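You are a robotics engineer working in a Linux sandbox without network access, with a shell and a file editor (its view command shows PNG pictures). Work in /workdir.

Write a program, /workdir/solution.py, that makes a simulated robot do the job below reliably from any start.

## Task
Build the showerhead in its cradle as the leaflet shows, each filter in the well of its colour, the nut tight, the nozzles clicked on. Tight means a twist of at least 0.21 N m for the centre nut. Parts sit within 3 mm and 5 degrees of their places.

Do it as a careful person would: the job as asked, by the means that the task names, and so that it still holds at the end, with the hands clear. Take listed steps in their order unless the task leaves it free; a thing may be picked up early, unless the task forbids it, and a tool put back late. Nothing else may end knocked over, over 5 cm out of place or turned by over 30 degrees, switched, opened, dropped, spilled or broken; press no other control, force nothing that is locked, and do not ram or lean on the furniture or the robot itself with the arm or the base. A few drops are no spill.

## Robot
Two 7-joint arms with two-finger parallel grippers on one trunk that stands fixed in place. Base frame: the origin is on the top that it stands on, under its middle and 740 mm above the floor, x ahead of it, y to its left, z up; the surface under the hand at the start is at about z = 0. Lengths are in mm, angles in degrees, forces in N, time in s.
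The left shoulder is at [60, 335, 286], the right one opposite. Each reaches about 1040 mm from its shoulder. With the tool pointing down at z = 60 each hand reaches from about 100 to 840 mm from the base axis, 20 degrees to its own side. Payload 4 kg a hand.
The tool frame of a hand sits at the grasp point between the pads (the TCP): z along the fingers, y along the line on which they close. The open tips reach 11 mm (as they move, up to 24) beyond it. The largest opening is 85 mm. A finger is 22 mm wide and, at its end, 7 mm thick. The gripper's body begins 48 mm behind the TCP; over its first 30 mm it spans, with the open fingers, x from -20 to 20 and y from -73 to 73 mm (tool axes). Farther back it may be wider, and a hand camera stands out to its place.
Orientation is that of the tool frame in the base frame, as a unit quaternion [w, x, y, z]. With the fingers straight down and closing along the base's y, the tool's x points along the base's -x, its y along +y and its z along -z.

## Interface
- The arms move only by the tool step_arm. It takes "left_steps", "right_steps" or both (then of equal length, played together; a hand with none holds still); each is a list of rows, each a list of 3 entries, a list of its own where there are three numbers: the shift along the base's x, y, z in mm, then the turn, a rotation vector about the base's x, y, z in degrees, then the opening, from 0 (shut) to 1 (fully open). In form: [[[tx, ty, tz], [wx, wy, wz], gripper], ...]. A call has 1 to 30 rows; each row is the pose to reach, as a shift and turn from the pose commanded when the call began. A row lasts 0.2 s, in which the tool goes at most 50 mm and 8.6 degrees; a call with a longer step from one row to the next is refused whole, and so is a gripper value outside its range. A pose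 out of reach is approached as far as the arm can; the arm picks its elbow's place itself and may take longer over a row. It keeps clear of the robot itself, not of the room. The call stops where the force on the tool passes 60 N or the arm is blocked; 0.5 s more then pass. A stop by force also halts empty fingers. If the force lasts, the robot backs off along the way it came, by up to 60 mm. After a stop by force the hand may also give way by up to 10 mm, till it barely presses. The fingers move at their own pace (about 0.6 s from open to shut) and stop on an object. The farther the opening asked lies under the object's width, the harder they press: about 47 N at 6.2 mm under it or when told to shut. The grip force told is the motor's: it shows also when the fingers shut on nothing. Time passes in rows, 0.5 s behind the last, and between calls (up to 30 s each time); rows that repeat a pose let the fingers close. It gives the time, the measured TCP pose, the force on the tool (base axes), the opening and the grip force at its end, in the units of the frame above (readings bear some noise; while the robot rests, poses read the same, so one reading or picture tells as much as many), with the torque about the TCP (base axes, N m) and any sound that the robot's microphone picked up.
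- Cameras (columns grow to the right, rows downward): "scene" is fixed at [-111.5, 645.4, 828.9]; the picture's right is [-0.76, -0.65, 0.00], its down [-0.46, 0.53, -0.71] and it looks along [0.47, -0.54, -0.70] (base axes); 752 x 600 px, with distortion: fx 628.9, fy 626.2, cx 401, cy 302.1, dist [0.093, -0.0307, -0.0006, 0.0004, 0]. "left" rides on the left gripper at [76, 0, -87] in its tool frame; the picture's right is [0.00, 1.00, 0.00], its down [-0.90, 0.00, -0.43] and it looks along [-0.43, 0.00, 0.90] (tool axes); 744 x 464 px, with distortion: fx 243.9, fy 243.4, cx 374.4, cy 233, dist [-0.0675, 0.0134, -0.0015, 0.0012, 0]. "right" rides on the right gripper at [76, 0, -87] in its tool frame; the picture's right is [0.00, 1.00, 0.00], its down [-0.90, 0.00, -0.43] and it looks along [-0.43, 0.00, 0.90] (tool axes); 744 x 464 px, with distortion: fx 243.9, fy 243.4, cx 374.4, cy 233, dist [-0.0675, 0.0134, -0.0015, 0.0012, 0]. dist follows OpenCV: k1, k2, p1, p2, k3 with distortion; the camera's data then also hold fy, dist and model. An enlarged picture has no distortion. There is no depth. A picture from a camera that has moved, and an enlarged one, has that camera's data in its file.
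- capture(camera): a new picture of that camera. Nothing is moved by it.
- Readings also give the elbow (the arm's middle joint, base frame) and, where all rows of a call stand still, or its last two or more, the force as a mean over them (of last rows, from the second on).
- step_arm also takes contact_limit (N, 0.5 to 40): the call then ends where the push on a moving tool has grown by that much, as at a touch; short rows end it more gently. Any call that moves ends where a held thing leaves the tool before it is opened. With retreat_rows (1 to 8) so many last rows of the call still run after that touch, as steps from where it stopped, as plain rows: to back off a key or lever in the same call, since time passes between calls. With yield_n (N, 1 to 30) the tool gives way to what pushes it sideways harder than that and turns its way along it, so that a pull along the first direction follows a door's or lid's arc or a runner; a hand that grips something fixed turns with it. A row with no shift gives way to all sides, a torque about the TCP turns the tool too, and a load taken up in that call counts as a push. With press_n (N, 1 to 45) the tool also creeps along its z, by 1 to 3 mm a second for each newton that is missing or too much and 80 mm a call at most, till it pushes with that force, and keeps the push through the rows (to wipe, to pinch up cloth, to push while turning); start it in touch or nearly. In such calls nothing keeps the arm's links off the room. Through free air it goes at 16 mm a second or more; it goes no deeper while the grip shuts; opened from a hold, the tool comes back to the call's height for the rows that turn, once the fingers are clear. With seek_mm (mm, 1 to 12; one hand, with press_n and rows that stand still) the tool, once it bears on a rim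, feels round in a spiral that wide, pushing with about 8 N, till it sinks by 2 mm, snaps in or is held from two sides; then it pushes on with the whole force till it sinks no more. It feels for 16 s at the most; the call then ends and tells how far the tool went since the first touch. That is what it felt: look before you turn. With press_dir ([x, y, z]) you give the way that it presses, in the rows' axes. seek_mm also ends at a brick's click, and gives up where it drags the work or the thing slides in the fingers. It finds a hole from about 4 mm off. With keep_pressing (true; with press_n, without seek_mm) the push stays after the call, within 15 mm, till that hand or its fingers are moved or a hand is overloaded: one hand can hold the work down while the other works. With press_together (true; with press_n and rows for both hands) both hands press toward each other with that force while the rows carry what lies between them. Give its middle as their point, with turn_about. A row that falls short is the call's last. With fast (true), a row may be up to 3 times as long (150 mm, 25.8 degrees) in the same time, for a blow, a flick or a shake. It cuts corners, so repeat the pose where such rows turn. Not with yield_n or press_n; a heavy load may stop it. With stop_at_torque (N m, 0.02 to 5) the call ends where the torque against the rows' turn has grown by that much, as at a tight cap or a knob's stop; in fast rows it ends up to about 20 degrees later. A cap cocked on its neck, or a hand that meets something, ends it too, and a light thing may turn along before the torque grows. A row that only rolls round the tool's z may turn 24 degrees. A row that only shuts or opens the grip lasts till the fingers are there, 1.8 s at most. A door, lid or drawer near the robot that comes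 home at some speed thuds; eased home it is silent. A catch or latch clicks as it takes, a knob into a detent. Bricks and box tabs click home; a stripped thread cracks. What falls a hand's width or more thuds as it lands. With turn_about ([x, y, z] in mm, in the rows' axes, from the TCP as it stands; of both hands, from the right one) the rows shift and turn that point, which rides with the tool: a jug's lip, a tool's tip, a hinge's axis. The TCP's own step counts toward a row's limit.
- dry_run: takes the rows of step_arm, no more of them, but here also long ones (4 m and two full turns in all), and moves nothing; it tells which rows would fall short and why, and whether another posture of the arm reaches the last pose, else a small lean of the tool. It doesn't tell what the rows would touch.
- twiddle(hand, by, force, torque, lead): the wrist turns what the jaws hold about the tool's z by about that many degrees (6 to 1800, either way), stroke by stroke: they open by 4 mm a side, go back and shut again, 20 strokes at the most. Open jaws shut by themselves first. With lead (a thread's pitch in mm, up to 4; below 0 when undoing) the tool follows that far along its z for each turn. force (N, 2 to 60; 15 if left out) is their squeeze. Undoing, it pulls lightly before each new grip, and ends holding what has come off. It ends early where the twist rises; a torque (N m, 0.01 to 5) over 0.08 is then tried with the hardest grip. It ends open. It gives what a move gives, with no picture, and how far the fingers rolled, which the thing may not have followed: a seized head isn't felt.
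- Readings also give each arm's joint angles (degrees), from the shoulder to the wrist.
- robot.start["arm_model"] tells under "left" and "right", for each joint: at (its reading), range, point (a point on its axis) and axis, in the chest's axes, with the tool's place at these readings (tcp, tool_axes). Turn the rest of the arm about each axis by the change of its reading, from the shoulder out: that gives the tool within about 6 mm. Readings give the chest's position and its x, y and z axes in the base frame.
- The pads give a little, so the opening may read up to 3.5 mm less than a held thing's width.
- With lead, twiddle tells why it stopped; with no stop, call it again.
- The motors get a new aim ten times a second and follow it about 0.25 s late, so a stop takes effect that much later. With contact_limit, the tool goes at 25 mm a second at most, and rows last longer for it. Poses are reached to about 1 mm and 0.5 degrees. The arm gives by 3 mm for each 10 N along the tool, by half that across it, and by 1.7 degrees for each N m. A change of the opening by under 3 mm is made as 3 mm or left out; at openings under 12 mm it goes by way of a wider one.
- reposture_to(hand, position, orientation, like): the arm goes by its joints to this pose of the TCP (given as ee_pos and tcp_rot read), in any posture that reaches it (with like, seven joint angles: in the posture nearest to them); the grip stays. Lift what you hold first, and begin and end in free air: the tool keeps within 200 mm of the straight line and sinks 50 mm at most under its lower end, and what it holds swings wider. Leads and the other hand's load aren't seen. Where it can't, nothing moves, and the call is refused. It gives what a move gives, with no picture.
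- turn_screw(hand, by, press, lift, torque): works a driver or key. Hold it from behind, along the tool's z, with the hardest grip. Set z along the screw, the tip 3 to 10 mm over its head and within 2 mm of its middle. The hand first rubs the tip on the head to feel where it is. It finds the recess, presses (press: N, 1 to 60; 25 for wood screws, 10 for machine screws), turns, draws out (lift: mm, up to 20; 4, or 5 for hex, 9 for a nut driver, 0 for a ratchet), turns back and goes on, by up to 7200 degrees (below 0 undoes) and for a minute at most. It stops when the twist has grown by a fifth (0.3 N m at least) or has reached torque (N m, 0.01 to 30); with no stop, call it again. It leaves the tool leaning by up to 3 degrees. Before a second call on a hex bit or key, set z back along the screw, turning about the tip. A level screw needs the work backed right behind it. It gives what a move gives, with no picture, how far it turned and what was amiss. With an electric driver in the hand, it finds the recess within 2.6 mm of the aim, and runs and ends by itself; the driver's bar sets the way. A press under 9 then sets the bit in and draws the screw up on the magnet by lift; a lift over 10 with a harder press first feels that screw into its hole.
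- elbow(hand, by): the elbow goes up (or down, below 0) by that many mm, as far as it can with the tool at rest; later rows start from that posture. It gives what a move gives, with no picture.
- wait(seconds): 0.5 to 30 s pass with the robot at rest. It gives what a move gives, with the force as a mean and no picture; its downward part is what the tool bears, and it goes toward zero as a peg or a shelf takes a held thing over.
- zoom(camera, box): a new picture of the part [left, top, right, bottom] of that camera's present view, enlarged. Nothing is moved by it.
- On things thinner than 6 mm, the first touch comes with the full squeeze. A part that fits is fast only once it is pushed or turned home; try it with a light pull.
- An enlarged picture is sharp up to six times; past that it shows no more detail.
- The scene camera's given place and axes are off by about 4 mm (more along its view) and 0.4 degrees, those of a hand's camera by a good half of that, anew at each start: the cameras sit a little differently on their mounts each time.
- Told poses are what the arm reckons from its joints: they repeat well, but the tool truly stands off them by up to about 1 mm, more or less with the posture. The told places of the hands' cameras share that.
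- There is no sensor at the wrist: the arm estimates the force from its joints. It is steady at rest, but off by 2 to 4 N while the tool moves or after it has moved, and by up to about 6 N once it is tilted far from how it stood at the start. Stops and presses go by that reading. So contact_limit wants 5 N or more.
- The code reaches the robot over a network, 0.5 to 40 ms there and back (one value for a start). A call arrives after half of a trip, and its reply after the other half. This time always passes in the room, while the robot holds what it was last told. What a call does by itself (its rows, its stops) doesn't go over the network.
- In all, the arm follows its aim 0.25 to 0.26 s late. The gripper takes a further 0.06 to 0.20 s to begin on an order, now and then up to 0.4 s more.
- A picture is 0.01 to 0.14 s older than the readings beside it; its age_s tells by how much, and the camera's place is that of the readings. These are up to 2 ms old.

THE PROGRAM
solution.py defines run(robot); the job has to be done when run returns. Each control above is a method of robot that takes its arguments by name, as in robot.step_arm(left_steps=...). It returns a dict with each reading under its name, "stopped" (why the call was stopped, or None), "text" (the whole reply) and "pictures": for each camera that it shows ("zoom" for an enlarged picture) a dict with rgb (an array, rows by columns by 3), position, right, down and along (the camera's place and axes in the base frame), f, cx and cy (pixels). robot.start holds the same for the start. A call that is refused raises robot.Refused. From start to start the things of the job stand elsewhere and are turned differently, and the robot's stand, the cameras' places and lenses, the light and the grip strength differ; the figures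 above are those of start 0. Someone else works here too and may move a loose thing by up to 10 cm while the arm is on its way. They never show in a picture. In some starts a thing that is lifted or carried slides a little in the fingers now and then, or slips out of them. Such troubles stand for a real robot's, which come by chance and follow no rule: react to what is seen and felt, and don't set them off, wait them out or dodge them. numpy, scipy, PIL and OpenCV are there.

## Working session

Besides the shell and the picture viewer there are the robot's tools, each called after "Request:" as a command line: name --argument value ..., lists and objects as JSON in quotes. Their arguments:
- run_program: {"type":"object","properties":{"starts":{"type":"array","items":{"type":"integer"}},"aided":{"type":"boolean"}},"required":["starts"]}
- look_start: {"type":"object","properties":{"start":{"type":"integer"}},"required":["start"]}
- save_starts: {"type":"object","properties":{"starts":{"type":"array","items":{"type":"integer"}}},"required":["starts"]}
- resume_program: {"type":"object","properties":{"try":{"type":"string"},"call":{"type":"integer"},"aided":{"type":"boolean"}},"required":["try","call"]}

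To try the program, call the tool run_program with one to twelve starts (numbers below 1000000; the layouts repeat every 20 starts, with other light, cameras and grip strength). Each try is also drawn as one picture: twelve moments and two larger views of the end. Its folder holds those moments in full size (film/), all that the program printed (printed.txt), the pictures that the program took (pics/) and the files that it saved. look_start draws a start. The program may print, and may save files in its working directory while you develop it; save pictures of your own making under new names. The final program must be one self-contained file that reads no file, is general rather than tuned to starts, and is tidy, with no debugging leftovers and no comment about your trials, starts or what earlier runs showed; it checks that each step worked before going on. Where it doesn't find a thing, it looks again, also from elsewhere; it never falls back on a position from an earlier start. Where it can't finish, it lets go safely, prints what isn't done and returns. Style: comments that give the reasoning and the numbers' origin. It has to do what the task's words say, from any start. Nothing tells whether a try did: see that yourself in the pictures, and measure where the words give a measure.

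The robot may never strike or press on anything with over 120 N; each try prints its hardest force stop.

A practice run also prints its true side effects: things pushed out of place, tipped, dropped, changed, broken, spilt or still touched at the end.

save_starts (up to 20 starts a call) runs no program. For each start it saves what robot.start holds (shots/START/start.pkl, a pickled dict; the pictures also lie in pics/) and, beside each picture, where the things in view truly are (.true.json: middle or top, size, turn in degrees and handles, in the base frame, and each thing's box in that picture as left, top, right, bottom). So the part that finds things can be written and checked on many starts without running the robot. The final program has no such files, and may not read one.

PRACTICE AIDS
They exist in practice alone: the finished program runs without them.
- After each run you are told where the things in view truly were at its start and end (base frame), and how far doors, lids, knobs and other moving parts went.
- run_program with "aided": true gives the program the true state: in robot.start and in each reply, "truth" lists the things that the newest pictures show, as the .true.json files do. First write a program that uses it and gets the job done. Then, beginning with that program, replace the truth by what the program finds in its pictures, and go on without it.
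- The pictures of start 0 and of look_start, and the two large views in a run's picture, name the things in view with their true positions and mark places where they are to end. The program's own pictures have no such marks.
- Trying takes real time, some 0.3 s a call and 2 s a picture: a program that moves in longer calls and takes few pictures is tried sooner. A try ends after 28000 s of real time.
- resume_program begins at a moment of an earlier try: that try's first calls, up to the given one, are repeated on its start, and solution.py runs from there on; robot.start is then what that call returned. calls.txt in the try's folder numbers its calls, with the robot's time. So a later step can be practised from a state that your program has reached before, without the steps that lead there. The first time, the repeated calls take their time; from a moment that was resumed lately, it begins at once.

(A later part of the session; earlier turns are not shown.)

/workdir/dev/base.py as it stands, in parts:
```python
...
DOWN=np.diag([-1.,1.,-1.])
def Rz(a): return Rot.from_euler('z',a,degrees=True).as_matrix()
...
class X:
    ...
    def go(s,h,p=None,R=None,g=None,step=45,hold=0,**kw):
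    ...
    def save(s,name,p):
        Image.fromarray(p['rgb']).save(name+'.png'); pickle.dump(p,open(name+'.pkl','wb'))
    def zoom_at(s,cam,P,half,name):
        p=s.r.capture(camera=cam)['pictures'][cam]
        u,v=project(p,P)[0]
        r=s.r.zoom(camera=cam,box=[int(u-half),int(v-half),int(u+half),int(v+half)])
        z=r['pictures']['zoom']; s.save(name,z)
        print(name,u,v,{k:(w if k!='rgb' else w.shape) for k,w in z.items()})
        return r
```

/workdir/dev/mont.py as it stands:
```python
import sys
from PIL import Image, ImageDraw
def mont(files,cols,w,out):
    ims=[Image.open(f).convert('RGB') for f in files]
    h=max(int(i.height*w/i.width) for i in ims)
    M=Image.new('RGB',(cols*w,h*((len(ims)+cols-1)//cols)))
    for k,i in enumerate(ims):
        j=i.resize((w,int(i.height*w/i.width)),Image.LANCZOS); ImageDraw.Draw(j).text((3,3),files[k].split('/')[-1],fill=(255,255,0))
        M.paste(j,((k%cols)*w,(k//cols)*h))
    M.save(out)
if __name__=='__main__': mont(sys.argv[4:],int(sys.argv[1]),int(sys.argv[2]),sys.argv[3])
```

View /tmp/a.png

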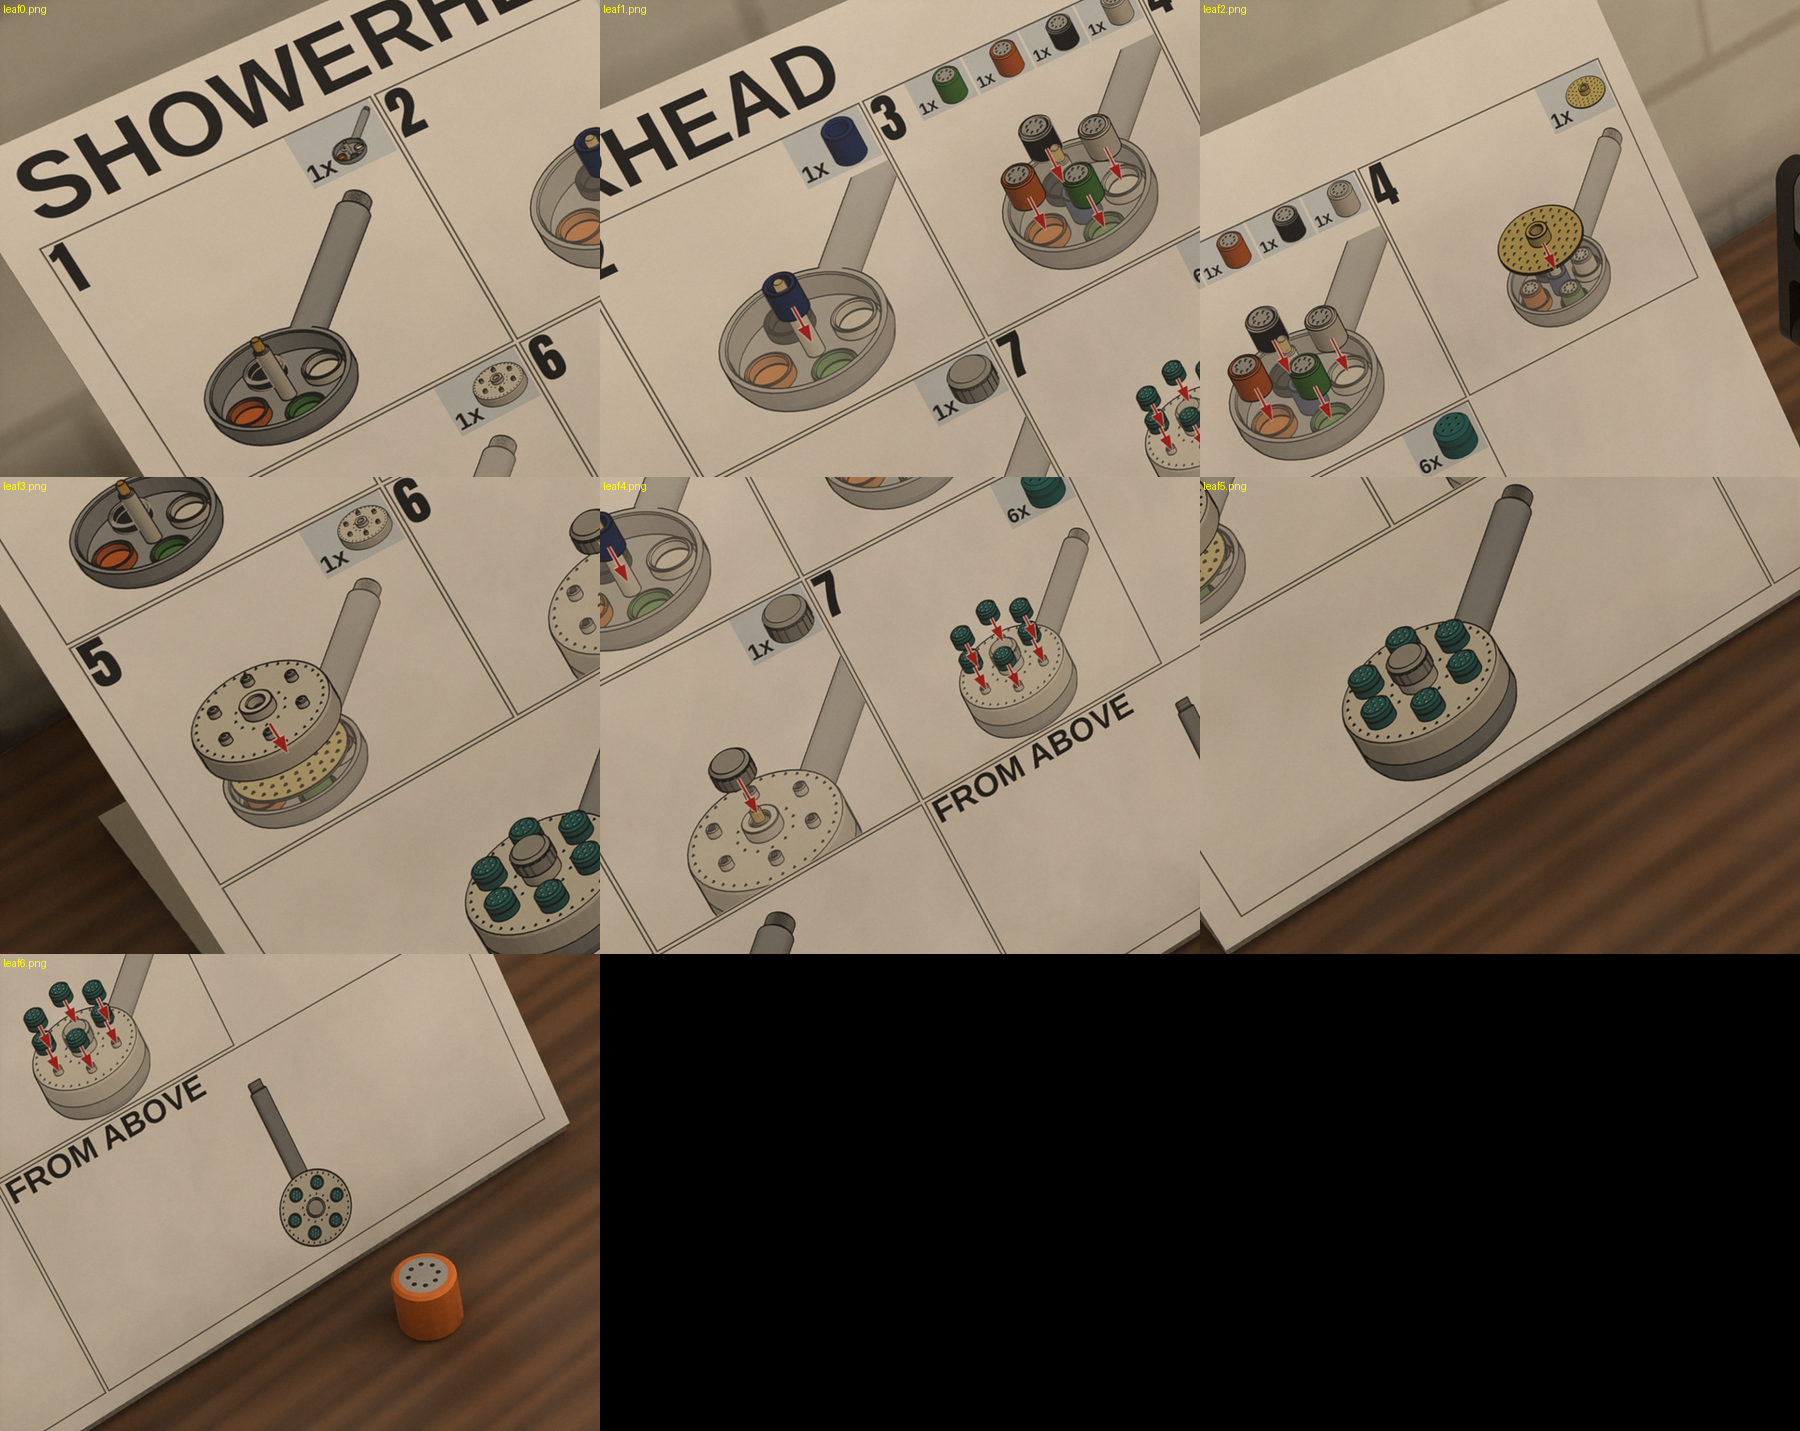

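View /tmp/b.png

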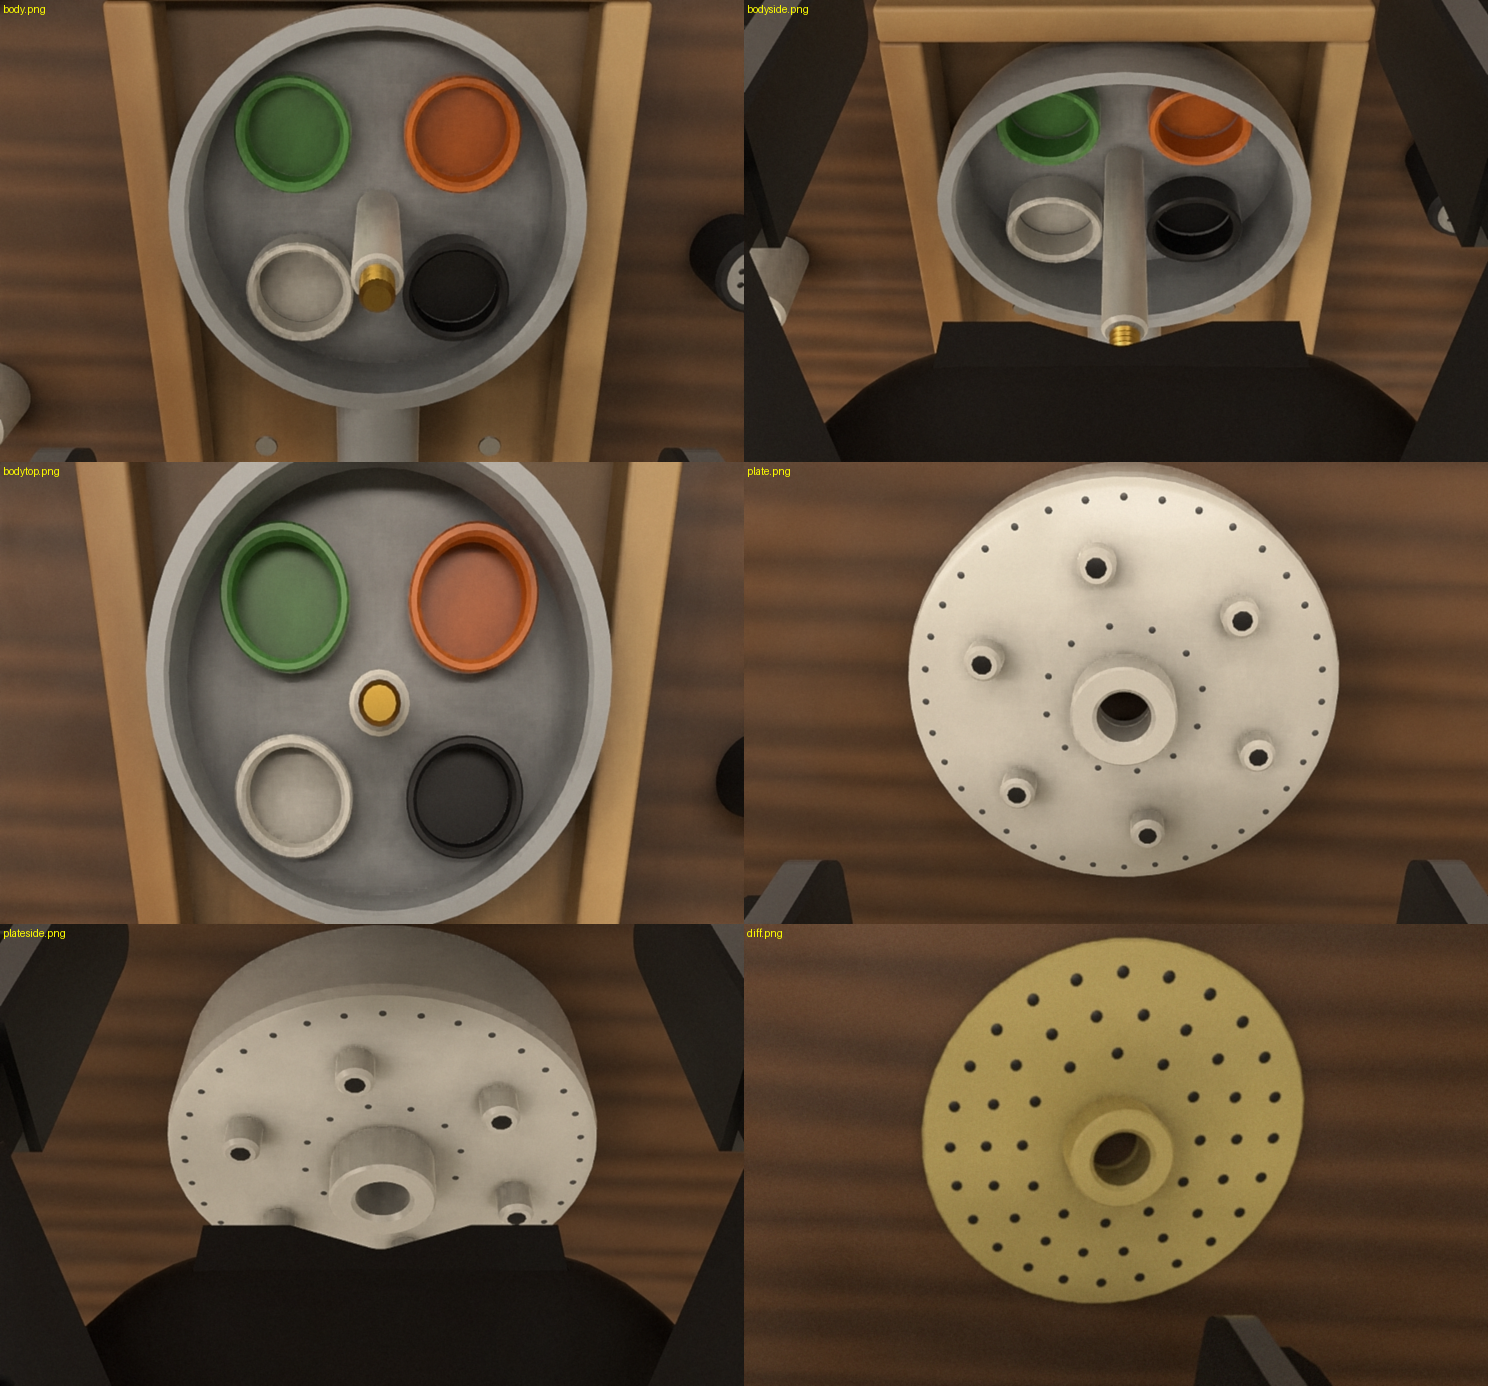

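View /tmp/c.png

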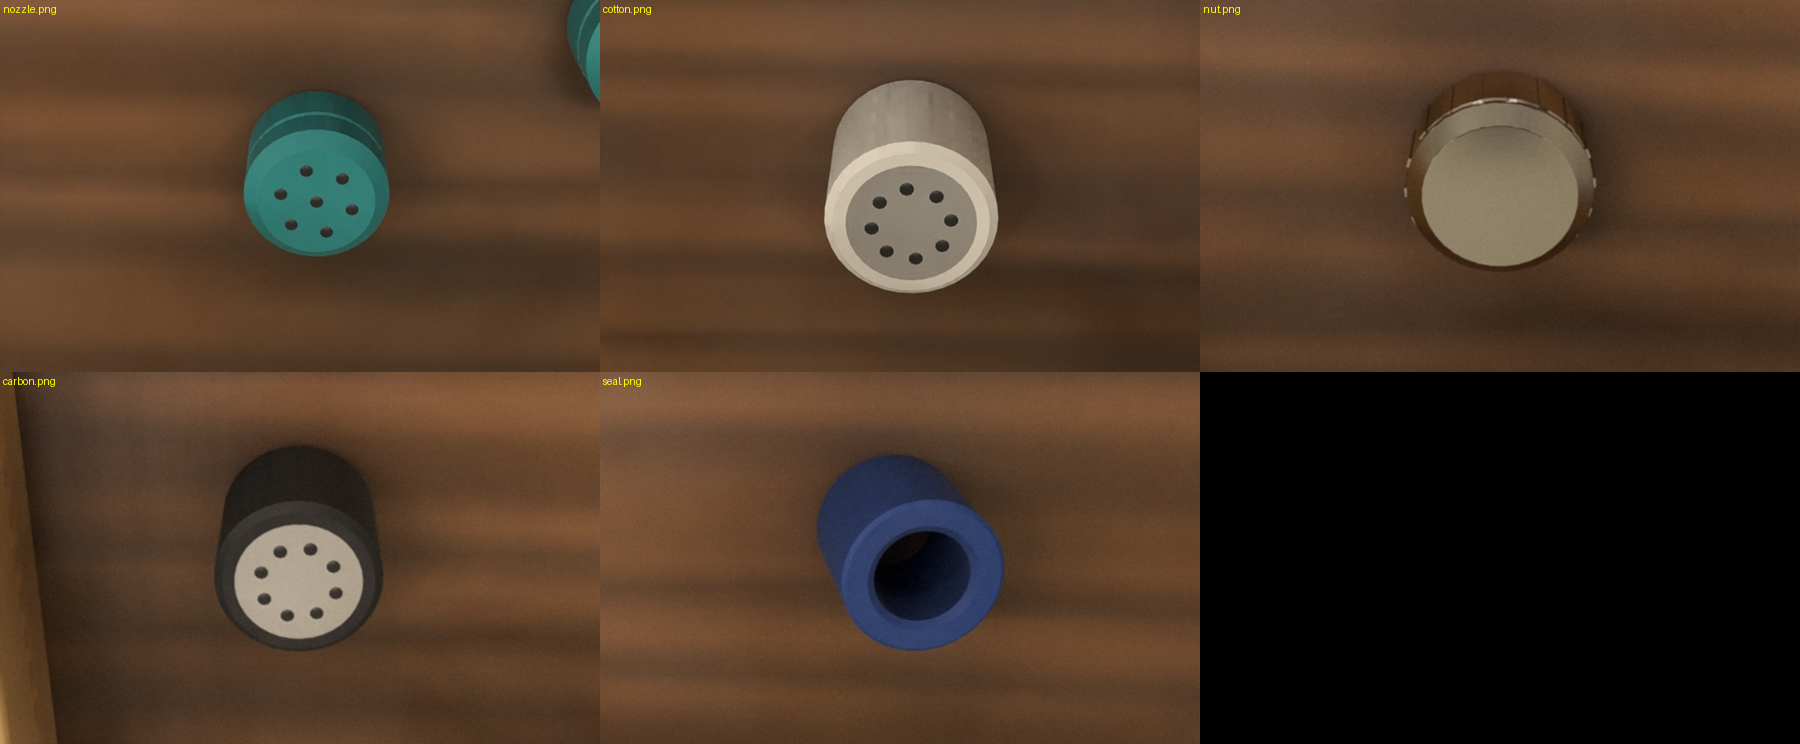

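```bash
cd /workdir; cat dev/base.py > solution.py; cat >> solution.py <<'EOF'
def dry(x,h,poses):
    rows=[[list(map(float,np.array(p)-x.p[h])),list(map(float,Rot.from_matrix(R@x.R[h].T).as_rotvec(degrees=True))),0.5] for p,R in poses]
    r=x.r.dry_run(**{h+'_steps':rows})
    print('DRY',h,poses[-1][0],{k:v for k,v in r.items() if k not in('truth',)})
def run(robot):
    x=X(robot)
    dry(x,'left',[([246,312,150],DOWN),([246,312,20],DOWN)])
    dry(x,'left',[([300,112,150],DOWN),([300,112,20],DOWN)])
    dry(x,'right',[([246,312,150],DOWN),([246,312,20],DOWN)])
    dry(x,'left',[([86,73,150],DOWN),([86,73,20],DOWN)])
    dry(x,'right',[([86,73,150],DOWN),([86,73,20],DOWN)])
    dry(x,'right',[([300,-100,150],Rz(170)@DOWN),([300,-100,20],Rz(170)@DOWN)])
    dry(x,'right',[([300,-100,150],DOWN),([300,-100,-50],DOWN)])
    x.go('left',[420,330,330])
    x.go('right',[320,0,130],DOWN)
    for i in range(4):
        e=np.array([320,0,130])-np.array(x.last['right_ee_pos']); x.go('right',x.p['right']+e); print(x.last['right_tcp_rot'])
    for i in range(6): x.go('right',x.p['right']+[0.3,0,0]); print(x.last['right_tcp_rot'])
    for i in range(6): x.go('right',x.p['right']+[0,0,-3]); print(x.last['right_tcp_rot'])
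    for i in range(3):
        r=robot.wait(seconds=1); print(r['right_ee_pos'],r['right_tcp_rot'],r['right_joint angles'])
    for i in range(3):
        p=robot.capture(camera='right')['pictures']['right']; print({k:v for k,v in p.items() if k!='rgb'})
    k=0
    for a in [60,0,-60,-120,-180]:
        x.go('right',[320,0,115],Rz(a)@DOWN,hold=2); print(x.last['right_joint angles'])
        x.zoom_at('right',[320,0,40],85,f'body{k}'); k+=1
    x.go('right',[320,0,115],Rz(-90)@DOWN)
    x.go('right',[531,-248,115],Rz(0)@DOWN)
    k=0
    for a in [0,-60,-120,-180,-240]:
        x.go('right',[531,-248,85],Rz(a)@DOWN,hold=2); print(x.last['right_joint angles'])
        x.zoom_at('right',[531,-248,25],85,f'plate{k}'); k+=1
    x.go('right',[450,-248,150],Rz(-120)@DOWN)
    x.go('right',[400,-150,200],DOWN)
    for g in [1,0.5,0.28,0]:
        x.go('right',g=g,hold=3)
        x.save(f'g{g}',robot.capture(camera='right')['pictures']['right'])
    x.go('left',[400,200,250],Rot.from_euler('x',-70,degrees=True).as_matrix()@Rz(-90)@DOWN)
    x.save('side0',robot.zoom(camera='left',box=[222,100,522,330])['pictures']['zoom'])
    x.go('right',R=Rz(-90)@DOWN,g=0.35)
    x.save('side1',robot.zoom(camera='left',box=[222,100,522,330])['pictures']['zoom'])
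EOF
```

```text
(no output)
```

Request:
run_program --starts '[0]'

```text
start 0: the program ran to its end; ended at 75 s after 77 calls; force stops 0; side effects: none; picture: runs/003_start0/film.png
truly, at the start (base frame, mm): post seal middle [246.0, 312.0, 12.0], turned -158.0 degrees; cotton filter middle [390.0, -132.0, 12.0], turned -128.0 degrees; carbon filter middle [338.0, 111.0, 12.0], turned -18.0 degrees; citrus filter middle [520.0, 209.0, 12.0], turned -79.0 degrees; mineral filter middle [181.0, -24.0, 12.0], turned 118.0 degrees; diffuser disc middle [381.0, 330.0, 8.0], turned -148.0 degrees; spray plate middle [531.0, -248.0, 18.0], turned -110.0 degrees; nozzle middle [86.0, 73.0, 8.0], turned -61.0 degrees; nozzle middle [198.0, -293.0, 8.0], turned 38.0 degrees; nozzle middle [255.0, -156.0, 8.0], turned 69.0 degrees; nozzle middle [369.0, -237.0, 8.0], turned -164.0 degrees; nozzle middle [256.0, -109.0, 8.0], turned 107.0 degrees; nozzle middle [349.0, -191.0, 8.0], turned 140.0 degrees; centre nut middle [419.0, 153.0, 8.0], turned 113.0 degrees; showerhead body middle [394.0, 0.0, 48.0], turned -90.0 degrees; shower leaflet middle [666.0, 306.0, 133.0], turned -95.0 degrees
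truly, at the end (base frame, mm): post seal middle [246.0, 312.0, 12.0], turned -158.0 degrees; cotton filter middle [390.0, -132.0, 12.0], turned -128.0 degrees; carbon filter middle [338.0, 111.0, 12.0], turned -18.0 degrees; citrus filter middle [520.0, 209.0, 12.0], turned -79.0 degrees; mineral filter middle [181.0, -24.0, 12.0], turned 118.0 degrees; diffuser disc middle [381.0, 330.0, 8.0], turned -148.0 degrees; spray plate middle [531.0, -248.0, 18.0], turned -110.0 degrees; nozzle middle [86.0, 73.0, 8.0], turned -61.0 degrees; nozzle middle [198.0, -293.0, 8.0], turned 38.0 degrees; nozzle middle [255.0, -156.0, 8.0], turned 69.0 degrees; nozzle middle [369.0, -237.0, 8.0], turned -164.0 degrees; nozzle middle [256.0, -109.0, 8.0], turned 107.0 degrees; nozzle middle [349.0, -191.0, 8.0], turned 140.0 degrees; centre nut middle [419.0, 153.0, 8.0], turned 113.0 degrees; showerhead body middle [394.0, 0.0, 48.0], turned -90.0 degrees; shower leaflet middle [666.0, 306.0, 133.0], turned -95.0 degrees
o right [ 531. -248.   85.] -> [531.3, -248.1, 84.9] [1.0, 0.8, 0.1] 85.1 None t 44.3 []
[-12.1, 43.4, -35.0, 96.7, 30.8, 49.9, 84.3]
plate1 371.6583326767332 240.5559575566493 {'position': array([ 494.6, -182. ,  172.3]), 'right': array([8.641e-01, 5.034e-01, 6.000e-04]), 'down': array([ 0.4548, -0.7812,  0.4276]), 'along': array([ 0.2156, -0.3692, -0.904 ]), 'f': 649.3, 'cx': 381.7, 'cy': 210.9, 'age_s': 0.035, 'rgb': (462, 744, 3)}
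go right [ 531. -248.   85.] -> [530.8, -248.0, 85.1] [1.4, -0.6, 0.8] 85.1 None t 47.1 []
[-2.3, 39.5, -18.8, 97.2, 16.7, 46.0, 35.9]
plate2 372.404903677816 240.42873776559696 {'position': array([ 569.7, -182.6,  172.3]), 'right': array([ 0.8676, -0.4974,  0.0021]), 'down': array([-0.4495, -0.7823,  0.4311]), 'along': array([-0.2128, -0.375 , -0.9022]), 'f': 649.6, 'cx': 379.0, 'cy': 211.0, 'age_s': 0.052, 'rgb': (462, 744, 3)}
go right [ 531. -248.   85.] -> [530.8, -247.4, 85.5] [0.9, -1.9, 1.1] 85.1 None t 49.9 []
[8.2, 37.8, -2.4, 97.7, 2.0, 44.5, -11.6]
plate3 372.9711398318613 240.71627043494894 {'position': array([ 606.9, -249.3,  172.8]), 'right': array([-7.0e-04, -1.0e+00, -1.8e-03]), 'down': array([-9.036e-01, -1.000e-04,  4.284e-01]), 'along': array([-0.4283,  0.0018, -0.9036]), 'f': 649.6, 'cx': 379.0, 'cy': 211.0, 'age_s': 0.046, 'rgb': (462, 744, 3)}
go right [ 531. -248.   85.] -> [530.7, -247.7, 85.1] [-0.4, -0.2, 1.8] 85.1 None t 52.6 []
[18.8, 38.1, 14.1, 98.0, -12.4, 45.5, -58.6]
plate4 372.36463154438115 240.1563810006427 {'position': array([ 568.1, -314.4,  171.9]), 'right': array([-8.639e-01, -5.038e-01, -1.000e-04]), 'down': array([-0.454 ,  0.7784,  0.4334]), 'along': array([-0.2183,  0.3745, -0.9012]), 'f': 649.6, 'cx': 379.0, 'cy': 211.0, 'age_s': 0.049, 'rgb': (462, 744, 3)}
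go right [ 450. -248.  150.] -> [449.6, -247.8, 150.7] [2.0, -0.7, -0.5] 85.1 None t 56.4 []
go right [ 400. -150.  200.] -> [400.2, -150.2, 200.5] [2.2, -0.6, -0.7] 85.1 None t 59.9 []
go right [ 400. -150.  200.] -> [400.3, -150.2, 200.5] [2.2, -0.6, -0.8] 85.1 None t 61.3 []
go right [ 400. -150.  200.] -> [400.3, -150.2, 200.5] [2.2, -0.5, -0.7] 42.3 None t 63.3 []
go right [ 400. -150.  200.] -> [400.3, -150.2, 200.4] [2.3, -0.6, -0.8] 23.5 None t 65.0 []
go right [ 400. -150.  200.] -> [400.3, -150.2, 200.4] [2.3, -0.5, -0.8] 0.0 None t 67.1 []
go left [400. 200. 250.] -> [400.7, 210.4, 257.9] [-1.8, -0.1, 0.2] 85.1 None t 72.2 []
go right [ 400. -150.  200.] -> [399.8, -149.2, 200.1] [0.1, 0.0, 0.0] 30.0 None t 75.5 []
```

```bash
cd /workdir/runs/003_start0; grep -v "^body\|^plate" printed.txt | cut -c1-900 | head -62; python3 /workdir/dev/mont.py 2 744 /tmp/a.png g1.png g0.5.png g0.28.png g0.png side0.png side1.png
```

```text
DRY left [246, 312, 20] {'stopped': None, 'text': 'left hand would fall short: row 2 (row 2: joint 4 at its end (1 is at the shoulder); short by 102.0 mm and 0.0 degrees; no clear posture reaches the last pose from here; it does with the tool turned by [-11.0, 11.0, 0.0] degrees about the base axes)', 'left hand would fall short': 'row 2 (row 2: joint 4 at its end (1 is at the shoulder); short by 102.0 mm and 0.0 degrees; no clear posture reaches the last pose from here; it does with the tool turned by [-11.0, 11.0, 0.0] degrees about the base axes)', 'pictures': {}}
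DRY left [300, 112, 20] {'stopped': None, 'text': 'every row is in reach', 'every row is in reach': '', 'pictures': {}}
DRY right [246, 312, 20] {'stopped': None, 'text': 'right hand would fall short: row 1, 2 (row 1: the arm would meet the other arm; short by 270.0 mm and 0.0 degrees; another posture of the arm reaches the last pose)', 'right hand would fall short': 'row 1, 2 (row 1: the arm would meet the other arm; short by 270.0 mm and 0.0 degrees; another posture of the arm reaches the last pose)', 'pictures': {}}
DRY left [86, 73, 20] {'stopped': None, 'text': 'every row is in reach', 'every row is in reach': '', 'pictures': {}}
DRY right [86, 73, 20] {'stopped': None, 'text': 'every row is in reach', 'every row is in reach': '', 'pictures': {}}
DRY right [300, -100, 20] {'stopped': None, 'text': 'right hand would fall short: row 1, 2 (row 1: joint 6, 7 at its end (1 is at the shoulder); short by 103.0 mm and 65.0 degrees; another posture of the arm reaches the last pose)', 'right hand would fall short': 'row 1, 2 (row 1: joint 6, 7 at its end (1 is at the shoulder); short by 103.0 mm and 65.0 degrees; another posture of the arm reaches the last pose)', 'pictures': {}}
DRY right [300, -100, -50] {'stopped': None, 'text': 'every row is in reach', 'every row is in reach': '', 'pictures': {}}
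go left [420. 330. 330.] -> [419.8, 329.1, 329.9] [0.8, 0.5, 0.0] 85.1 None t 2.4 []
go right [320.   0. 130.] -> [319.6, 0.2, 130.4] [-0.3, -0.3, -0.9] 85.1 None t 4.6 []
go right [ 3.204e+02 -2.000e-01  1.296e+02] -> [320.1, -0.8, 130.1] [-0.3, -0.5, -0.7] 85.1 None t 5.3 []
[0.001, 0.0, 1.0, 0.001]
go right [320.3   0.6 129.5] -> [320.3, 0.7, 130.0] [-0.9, -1.3, 0.1] 85.1 None t 6.0 []
[0.001, 0.0, 1.0, 0.001]
go right [ 3.200e+02 -1.000e-01  1.295e+02] -> [319.3, 0.0, 129.7] [-0.4, -1.6, 0.2] 85.1 None t 6.8 []
[0.001, 0.0, 1.0, 0.0]
go right [ 3.207e+02 -1.000e-01  1.298e+02] -> [320.8, -0.2, 129.8] [-0.2, -0.9, 0.5] 85.1 None t 7.5 []
[0.001, 0.0, 1.0, 0.001]
go right [ 3.210e+02 -1.000e-01  1.298e+02] -> [320.7, -0.1, 129.7] [-0.3, -1.0, 0.5] 85.1 None t 8.2 []
[0.001, 0.0, 1.0, 0.001]
go right [ 3.213e+02 -1.000e-01  1.298e+02] -> [320.7, -0.1, 129.8] [-0.2, -1.0, 0.5] 85.1 None t 8.9 []
[0.001, 0.0, 1.0, 0.001]
go right [ 3.216e+02 -1.000e-01  1.298e+02] -> [321.5, 0.7, 129.7] [-0.8, -0.6, -0.3] 85.1 None t 9.6 []
[0.001, 0.0, 1.0, 0.001]
go right [ 3.219e+02 -1.000e-01  1.298e+02] -> [322.0, -0.2, 129.7] [-1.1, -0.4, 0.3] 85.1 None t 10.3 []
[0.001, 0.0, 1.0, 0.001]
go right [ 3.222e+02 -1.000e-01  1.298e+02] -> [322.0, -0.1, 129.8] [-1.1, -0.4, 0.2] 85.1 None t 11.0 []
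[0.001, 0.0, 1.0, 0.001]
go right [ 3.225e+02 -1.000e-01  1.298e+02] -> [322.0, -0.1, 129.7] [-1.1, -0.4, 0.3] 85.1 None t 11.8 []
[0.001, 0.0, 1.0, 0.001]
go right [ 3.225e+02 -1.000e-01  1.268e+02] -> [322.0, -0.2, 126.2] [-0.1, -1.0, 1.6] 85.1 None t 12.5 []
[0.001, 0.0, 1.0, 0.0]
go right [ 3.225e+02 -1.000e-01  1.238e+02] -> [322.6, 0.2, 124.1] [-0.4, 0.1, 1.4] 85.1 None t 13.2 []
[0.001, 0.0, 1.0, 0.001]
go right [ 3.225e+02 -1.000e-01  1.208e+02] -> [322.5, 0.4, 120.9] [0.3, 0.3, 1.0] 85.1 None t 13.9 []
[0.001, 0.0, 1.0, 0.001]
go right [ 3.225e+02 -1.000e-01  1.178e+02] -> [322.7, 0.5, 117.7] [0.5, -0.4, 1.2] 85.1 None t 14.6 []
[0.001, 0.0, 1.0, 0.001]
go right [ 3.225e+02 -1.000e-01  1.148e+02] -> [322.1, -0.0, 114.7] [1.0, -0.3, 1.6] 85.1 None t 15.3 []
[0.001, 0.0, 1.0, 0.001]
go right [ 3.225e+02 -1.000e-01  1.118e+02] -> [322.4, -0.2, 111.9] [0.6, 0.0, 2.7] 85.1 None t 16.0 []
[0.001, 0.0, 1.0, 0.001]
[322.4, -0.1, 112.0] [0.001, 0.0, 1.0, 0.001] [18.2, 40.6, -51.2, 106.4, 39.7, 52.7, 91.9]
[322.5, -0.1, 112.0] [0.001, 0.0, 1.0, 0.001] [18.2, 40.6, -51.2, 106.4, 39.7, 52.7, 91.9]
[322.4, 0.0, 112.0] [0.001, 0.0, 1.0, 0.001] [18.2, 40.6, -51.2, 106.4, 39.7, 52.7, 91.9]
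{'position': array([246.8,   1.1, 199. ]), 'right': array([-0.0014,  1.    ,  0.0014]), 'down': array([9.019e-01, 7.000e-04, 4.320e-01]), 'along': array([ 0.432 ,  0.0018, -0.9019]), 'f': 243.9, 'cx': 374.4, 'cy': 233.0, 'fy': 243.4, 'dist': array([-0.0675,  0.0134, -0.0015,  0.0012,  0.    ]), 'model': 'radial', 'age_s': 0.049}
{'position': array([246.8,   1.1, 199. ]), 'right': array([-0.0014,  1.    ,  0.0014]), 'down': array([9.019e-01, 7.000e-04, 4.320e-01]), 'along': array([ 0.432 ,  0.0018, -0.9019]), 'f': 243.9, 'cx': 374.4, 'cy': 233.0, 'fy': 243.4, 'dist': array([-0.0675,  0.0134, -0.0015,  0.0012,  0.    ]), 'model': 'radial', 'age_s': 0.035}
{'position': array([246.8,   1.1, 199. ]), 'right': array([-0.0014,  1.    ,  0.0014]), 'down': array([9.019e-01, 7.000e-04, 4.320e-01]), 'along': array([ 0.432 ,  0.0018, -0.9019]), 'f': 243.9, 'cx': 374.4, 'cy': 233.0, 'fy': 243.4, 'dist': array([-0.0675,  0.0134, -0.0015,  0.0012,  0.    ]), 'model': 'radial', 'age_s': 0.032}
go right [320.   0. 115.] -> [320.3, 0.5, 114.9] [1.1, -0.7, 0.6] 85.1 None t 23.1 []
[11.8, 48.0, -65.7, 106.3, 50.7, 60.8, 141.8]
go right [320.   0. 115.] -> [320.0, 0.6, 115.4] [0.8, -1.2, 0.3] 85.1 None t 25.9 []
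[18.4, 40.1, -51.1, 106.2, 38.7, 53.0, 92.2]
go right [320.   0. 115.] -> [320.3, 0.1, 115.0] [-0.6, 2.6, 0.1] 85.1 None t 28.6 []
[27.5, 34.2, -35.0, 106.6, 25.9, 47.3, 43.9]
go right [320.   0. 115.] -> [320.7, 0.0, 114.9] [0.9, -1.0, 0.7] 85.1 None t 31.4 []
[38.3, 30.9, -18.6, 106.8, 13.3, 44.6, -4.1]
go right [320.   0. 115.] -> [319.8, 0.2, 115.1] [1.0, -0.2, 0.5] 85.1 None t 34.2 []
[50.0, 29.2, -2.1, 107.5, 1.3, 43.4, -52.8]
go right [320.   0. 115.] -> [320.3, -0.1, 115.1] [0.8, -0.4, -0.3] 85.1 None t 37.4 []
go right [ 531. -248.  115.] -> [530.7, -248.0, 114.9] [0.0, 0.8, -0.7] 85.1 None t 40.3 []
go right [ 531. -248.   85.] -> [530.3, -247.7, 84.8] [2.0, -0.3, 0.9] 85.1 None t 41.5 []
[-19.7, 48.9, -49.9, 96.6, 43.8, 56.1, 133.4]
go right [ 531. -248.   85.] -> [531.3, -248.1, 84.9] [1.0, 0.8, 0.1] 85.1 None t 44.3 []
```

View /tmp/a.png

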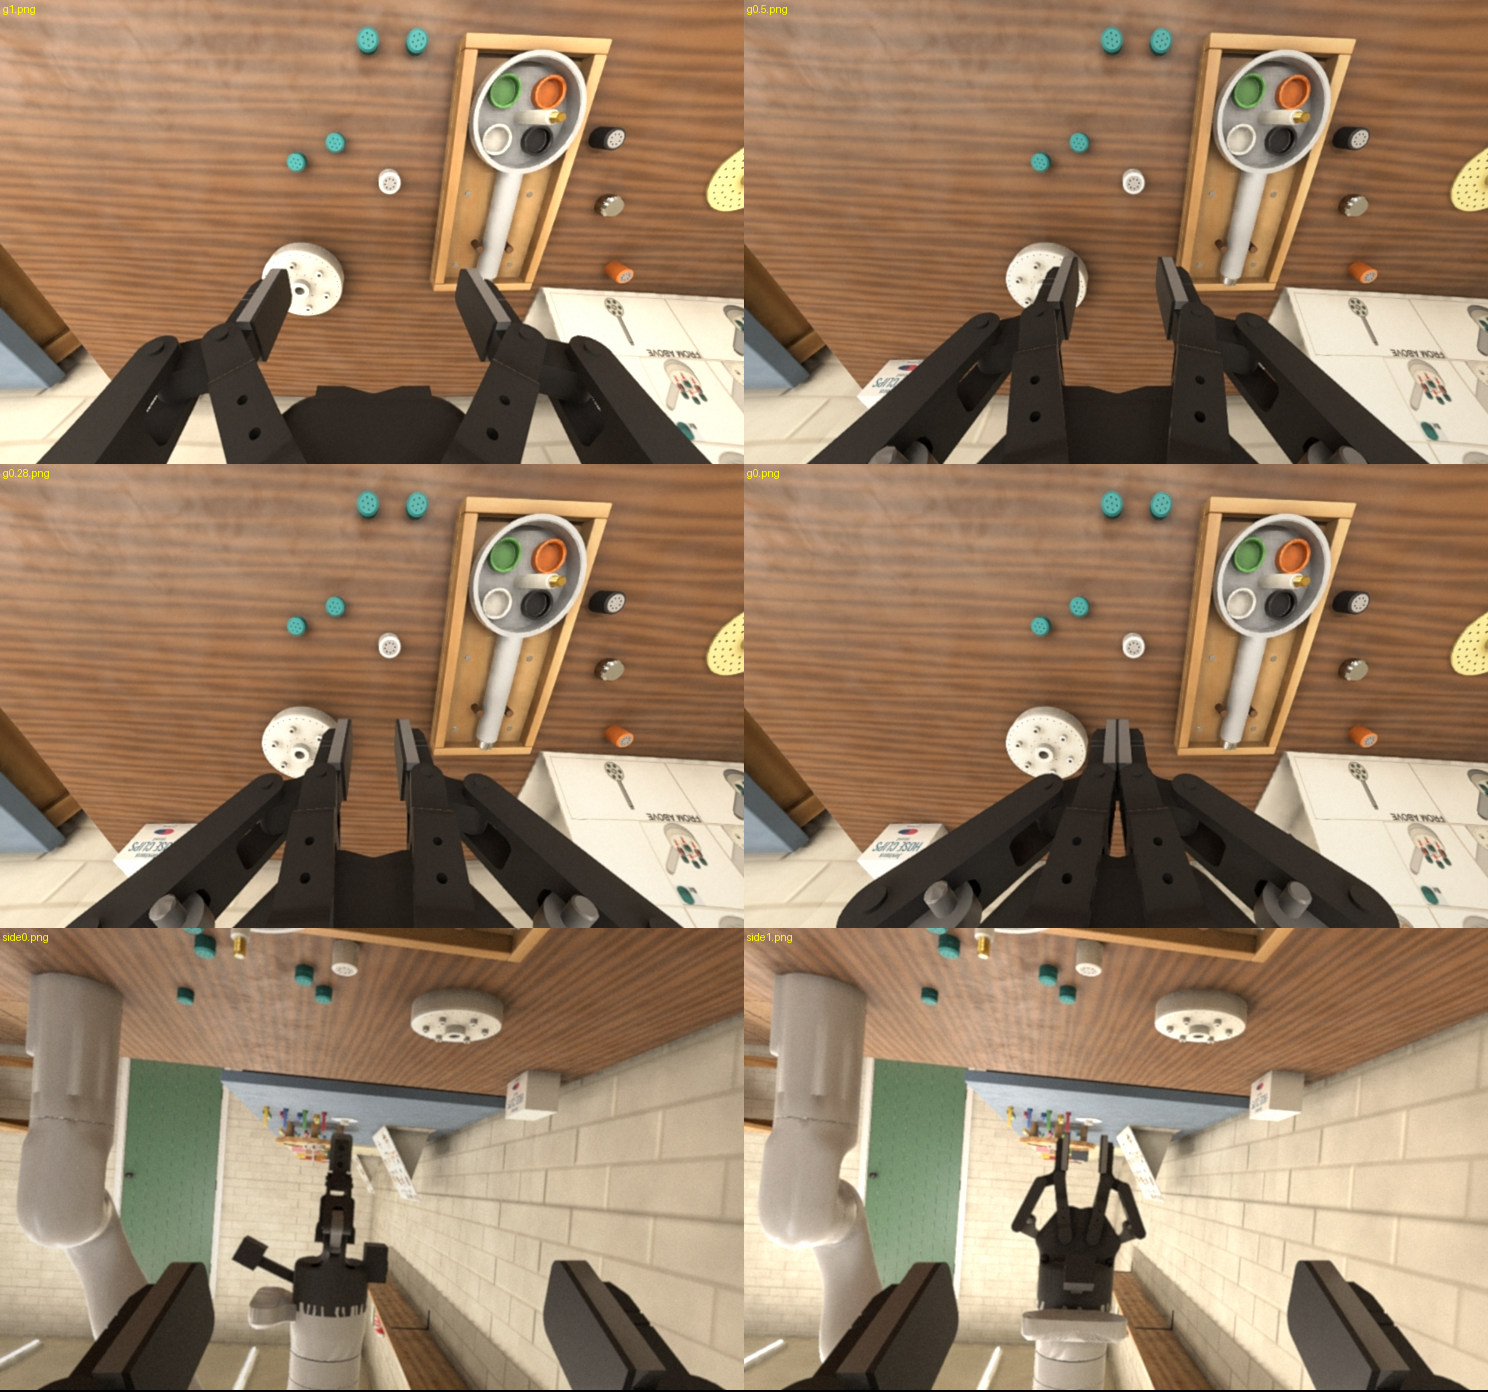

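```bash
cd /workdir; cat > dev/geo1.py <<'EOF'
import numpy as np, cv2, pickle
from scipy.optimize import least_squares
from scipy.spatial.transform import Rotation as Rot
np.set_printoptions(precision=2,suppress=True,linewidth=150)
def load(f):
    p=pickle.load(open(f,'rb')); p['R']=np.stack([p['right'],p['down'],p['along']],1); return p
def back(p,uv,z,C=None,R=None):
    C=p['position'] if C is None else C; R=p['R'] if R is None else R
    d=np.c_[(uv[:,0]-p['cx'])/p['f'],(uv[:,1]-p['cy'])/p['f'],np.ones(len(uv))]@R.T
    return C+d*((z-C[2])/d[:,2])[:,None]
def proj(p,P,C,R):
    q=(P-C)@R; return q[:,:2]/q[:,2:]*p['f']+[p['cx'],p['cy']]
def dots(p):
    g=cv2.cvtColor(p['rgb'],cv2.COLOR_RGB2GRAY).astype(np.float32)
    g=cv2.GaussianBlur(g,(0,0),0.7)
    bg=cv2.morphologyEx(g,cv2.MORPH_CLOSE,cv2.getStructuringElement(cv2.MORPH_ELLIPSE,(27,27)))
    m=(g<0.65*bg)&(bg>150)
    n,l,st,c=cv2.connectedComponentsWithStats(m.astype(np.uint8))
    out=[]
    for i in range(1,n):
        ys,xs=np.nonzero(l==i); w=np.minimum(0.65*bg[ys,xs]-g[ys,xs],30)
        out.append([(xs*w).sum()/w.sum(),(ys*w).sum()/w.sum(),st[i,4]])
    return np.array(out)
if __name__=='__main__':
    V=[load(f'runs/003_start0/plate{k}.pkl') for k in range(5)]
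    obs=[]
    for k,p in enumerate(V):
        d=dots(p); P=back(p,d[:,:2],24)[:,:2]-[531,-248]
        r=np.hypot(*P.T); P-=P[(r>45)&(r<55)&(d[:,2]<80)].mean(0); r=np.hypot(*P.T); a=np.degrees(np.arctan2(P[:,1],P[:,0]))
        if k==0: print(np.c_[r,a,d[:,2]][np.argsort(r)][:24])
        for i in range(len(d)):
            if 47<r[i]<54 and d[i,2]<80: obs.append((k,0,np.round(a[i]/10)*10,*d[i,:2]))
            elif 18<r[i]<23 and d[i,2]<80: obs.append((k,1,np.round((a[i]-10)/30)*30+10,*d[i,:2]))
            elif 28<r[i]<45 and d[i,2]>80: obs.append((k,2,np.round((a[i]-10)/60)*60+10,*d[i,:2]))
    obs=np.array(obs); print(len(obs))
    def res(x):
        rr=np.r_[50.5,x[0:2]]; zz=np.r_[24,24,x[2]]; out=[]
        for k,p in enumerate(V):
            o=obs[obs[:,0]==k]; t=o[:,1].astype(int); a=np.radians(o[:,2])
            P=np.c_[531+rr[t]*np.cos(a),-248+rr[t]*np.sin(a),zz[t]]
            e=x[3+6*k:9+6*k]
            out.append((proj(p,P,p['position']+p['R']@e[:3],p['R']@Rot.from_rotvec(e[3:],degrees=True).as_matrix())-o[:,3:]).ravel())
        return np.concatenate(out)
    s=least_squares(res,np.r_[20,36,31,np.zeros(30)],loss='soft_l1',f_scale=0.3)
    print(s.x[:3],np.std(s.fun),np.median(abs(s.fun))); print(s.x[3:].reshape(5,6))
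    def res2(x):
        rr=x[0:3]; zz=np.r_[24,24,x[3]]; out=[]
        for k,p in enumerate(V):
            o=obs[obs[:,0]==k]; t=o[:,1].astype(int); a=np.radians(o[:,2]+x[6])
            P=np.c_[x[4]+rr[t]*np.cos(a),x[5]+rr[t]*np.sin(a),zz[t]]
            e=x[7:]
            out.append((proj(p,P,p['position']+p['R']@e[:3],p['R']@Rot.from_rotvec(e[3:],degrees=True).as_matrix())-o[:,3:]).ravel())
        return np.concatenate(out)
    s=least_squares(res2,np.r_[50,20,36,31,531,-248,0,np.zeros(6)],loss='soft_l1',f_scale=0.5)
    print(s.x,np.std(s.fun),np.median(abs(s.fun)))
EOF
python3 dev/geo1.py; cd runs/003_start0;  python3 /workdir/dev/mont.py 3 600 /tmp/a.png body[0-3].png plate[01].png
```

```text
[[  19.78   70.18   22.  ]
 [  19.78  -49.98   20.  ]
 [  19.8   -79.94   23.  ]
 [  19.8    40.11   23.  ]
 [  19.81  -19.94   21.  ]
 [  19.83 -109.98   22.  ]
 [  19.84  100.17   23.  ]
 [  19.84 -170.06   27.  ]
 [  19.85 -140.05   27.  ]
 [  19.87  130.1    24.  ]
 [  19.88  160.01   26.  ]
 [  19.92   10.08   17.  ]
 [  33.82 -168.92  337.  ]
 [  35.21  125.44  301.  ]
 [  36.36 -104.46  274.  ]
 [  38.86   64.94  224.  ]
 [  39.99  -45.85  206.  ]
 [  41.14    9.11  185.  ]
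 [  49.53   60.09   19.  ]
 [  49.54   40.05   16.  ]
 [  49.54   50.07   17.  ]
 [  49.55 -139.97   31.  ]
 [  49.55  179.97   32.  ]
 [  49.55 -149.98   34.  ]]
272
[20.2  36.36 31.07] 1.505489621354982 0.0550633953655435
[[-1.83 -0.22 -3.24  0.05  0.12  0.07]
 [-2.35  0.66 -3.15  0.08  0.1   0.03]
 [-1.69  1.13 -2.28 -0.09  0.07  0.04]
 [-1.1   1.29 -2.29 -0.08  0.15  0.07]
 [-0.25  0.78 -2.72 -0.04  0.14  0.06]]
[  47.04   18.81   33.86   30.56  531.96 -247.79  -10.46   11.64    1.93    9.34   -0.04   -4.38    9.5 ] 1.5227089016897442 0.13197879795166045
```

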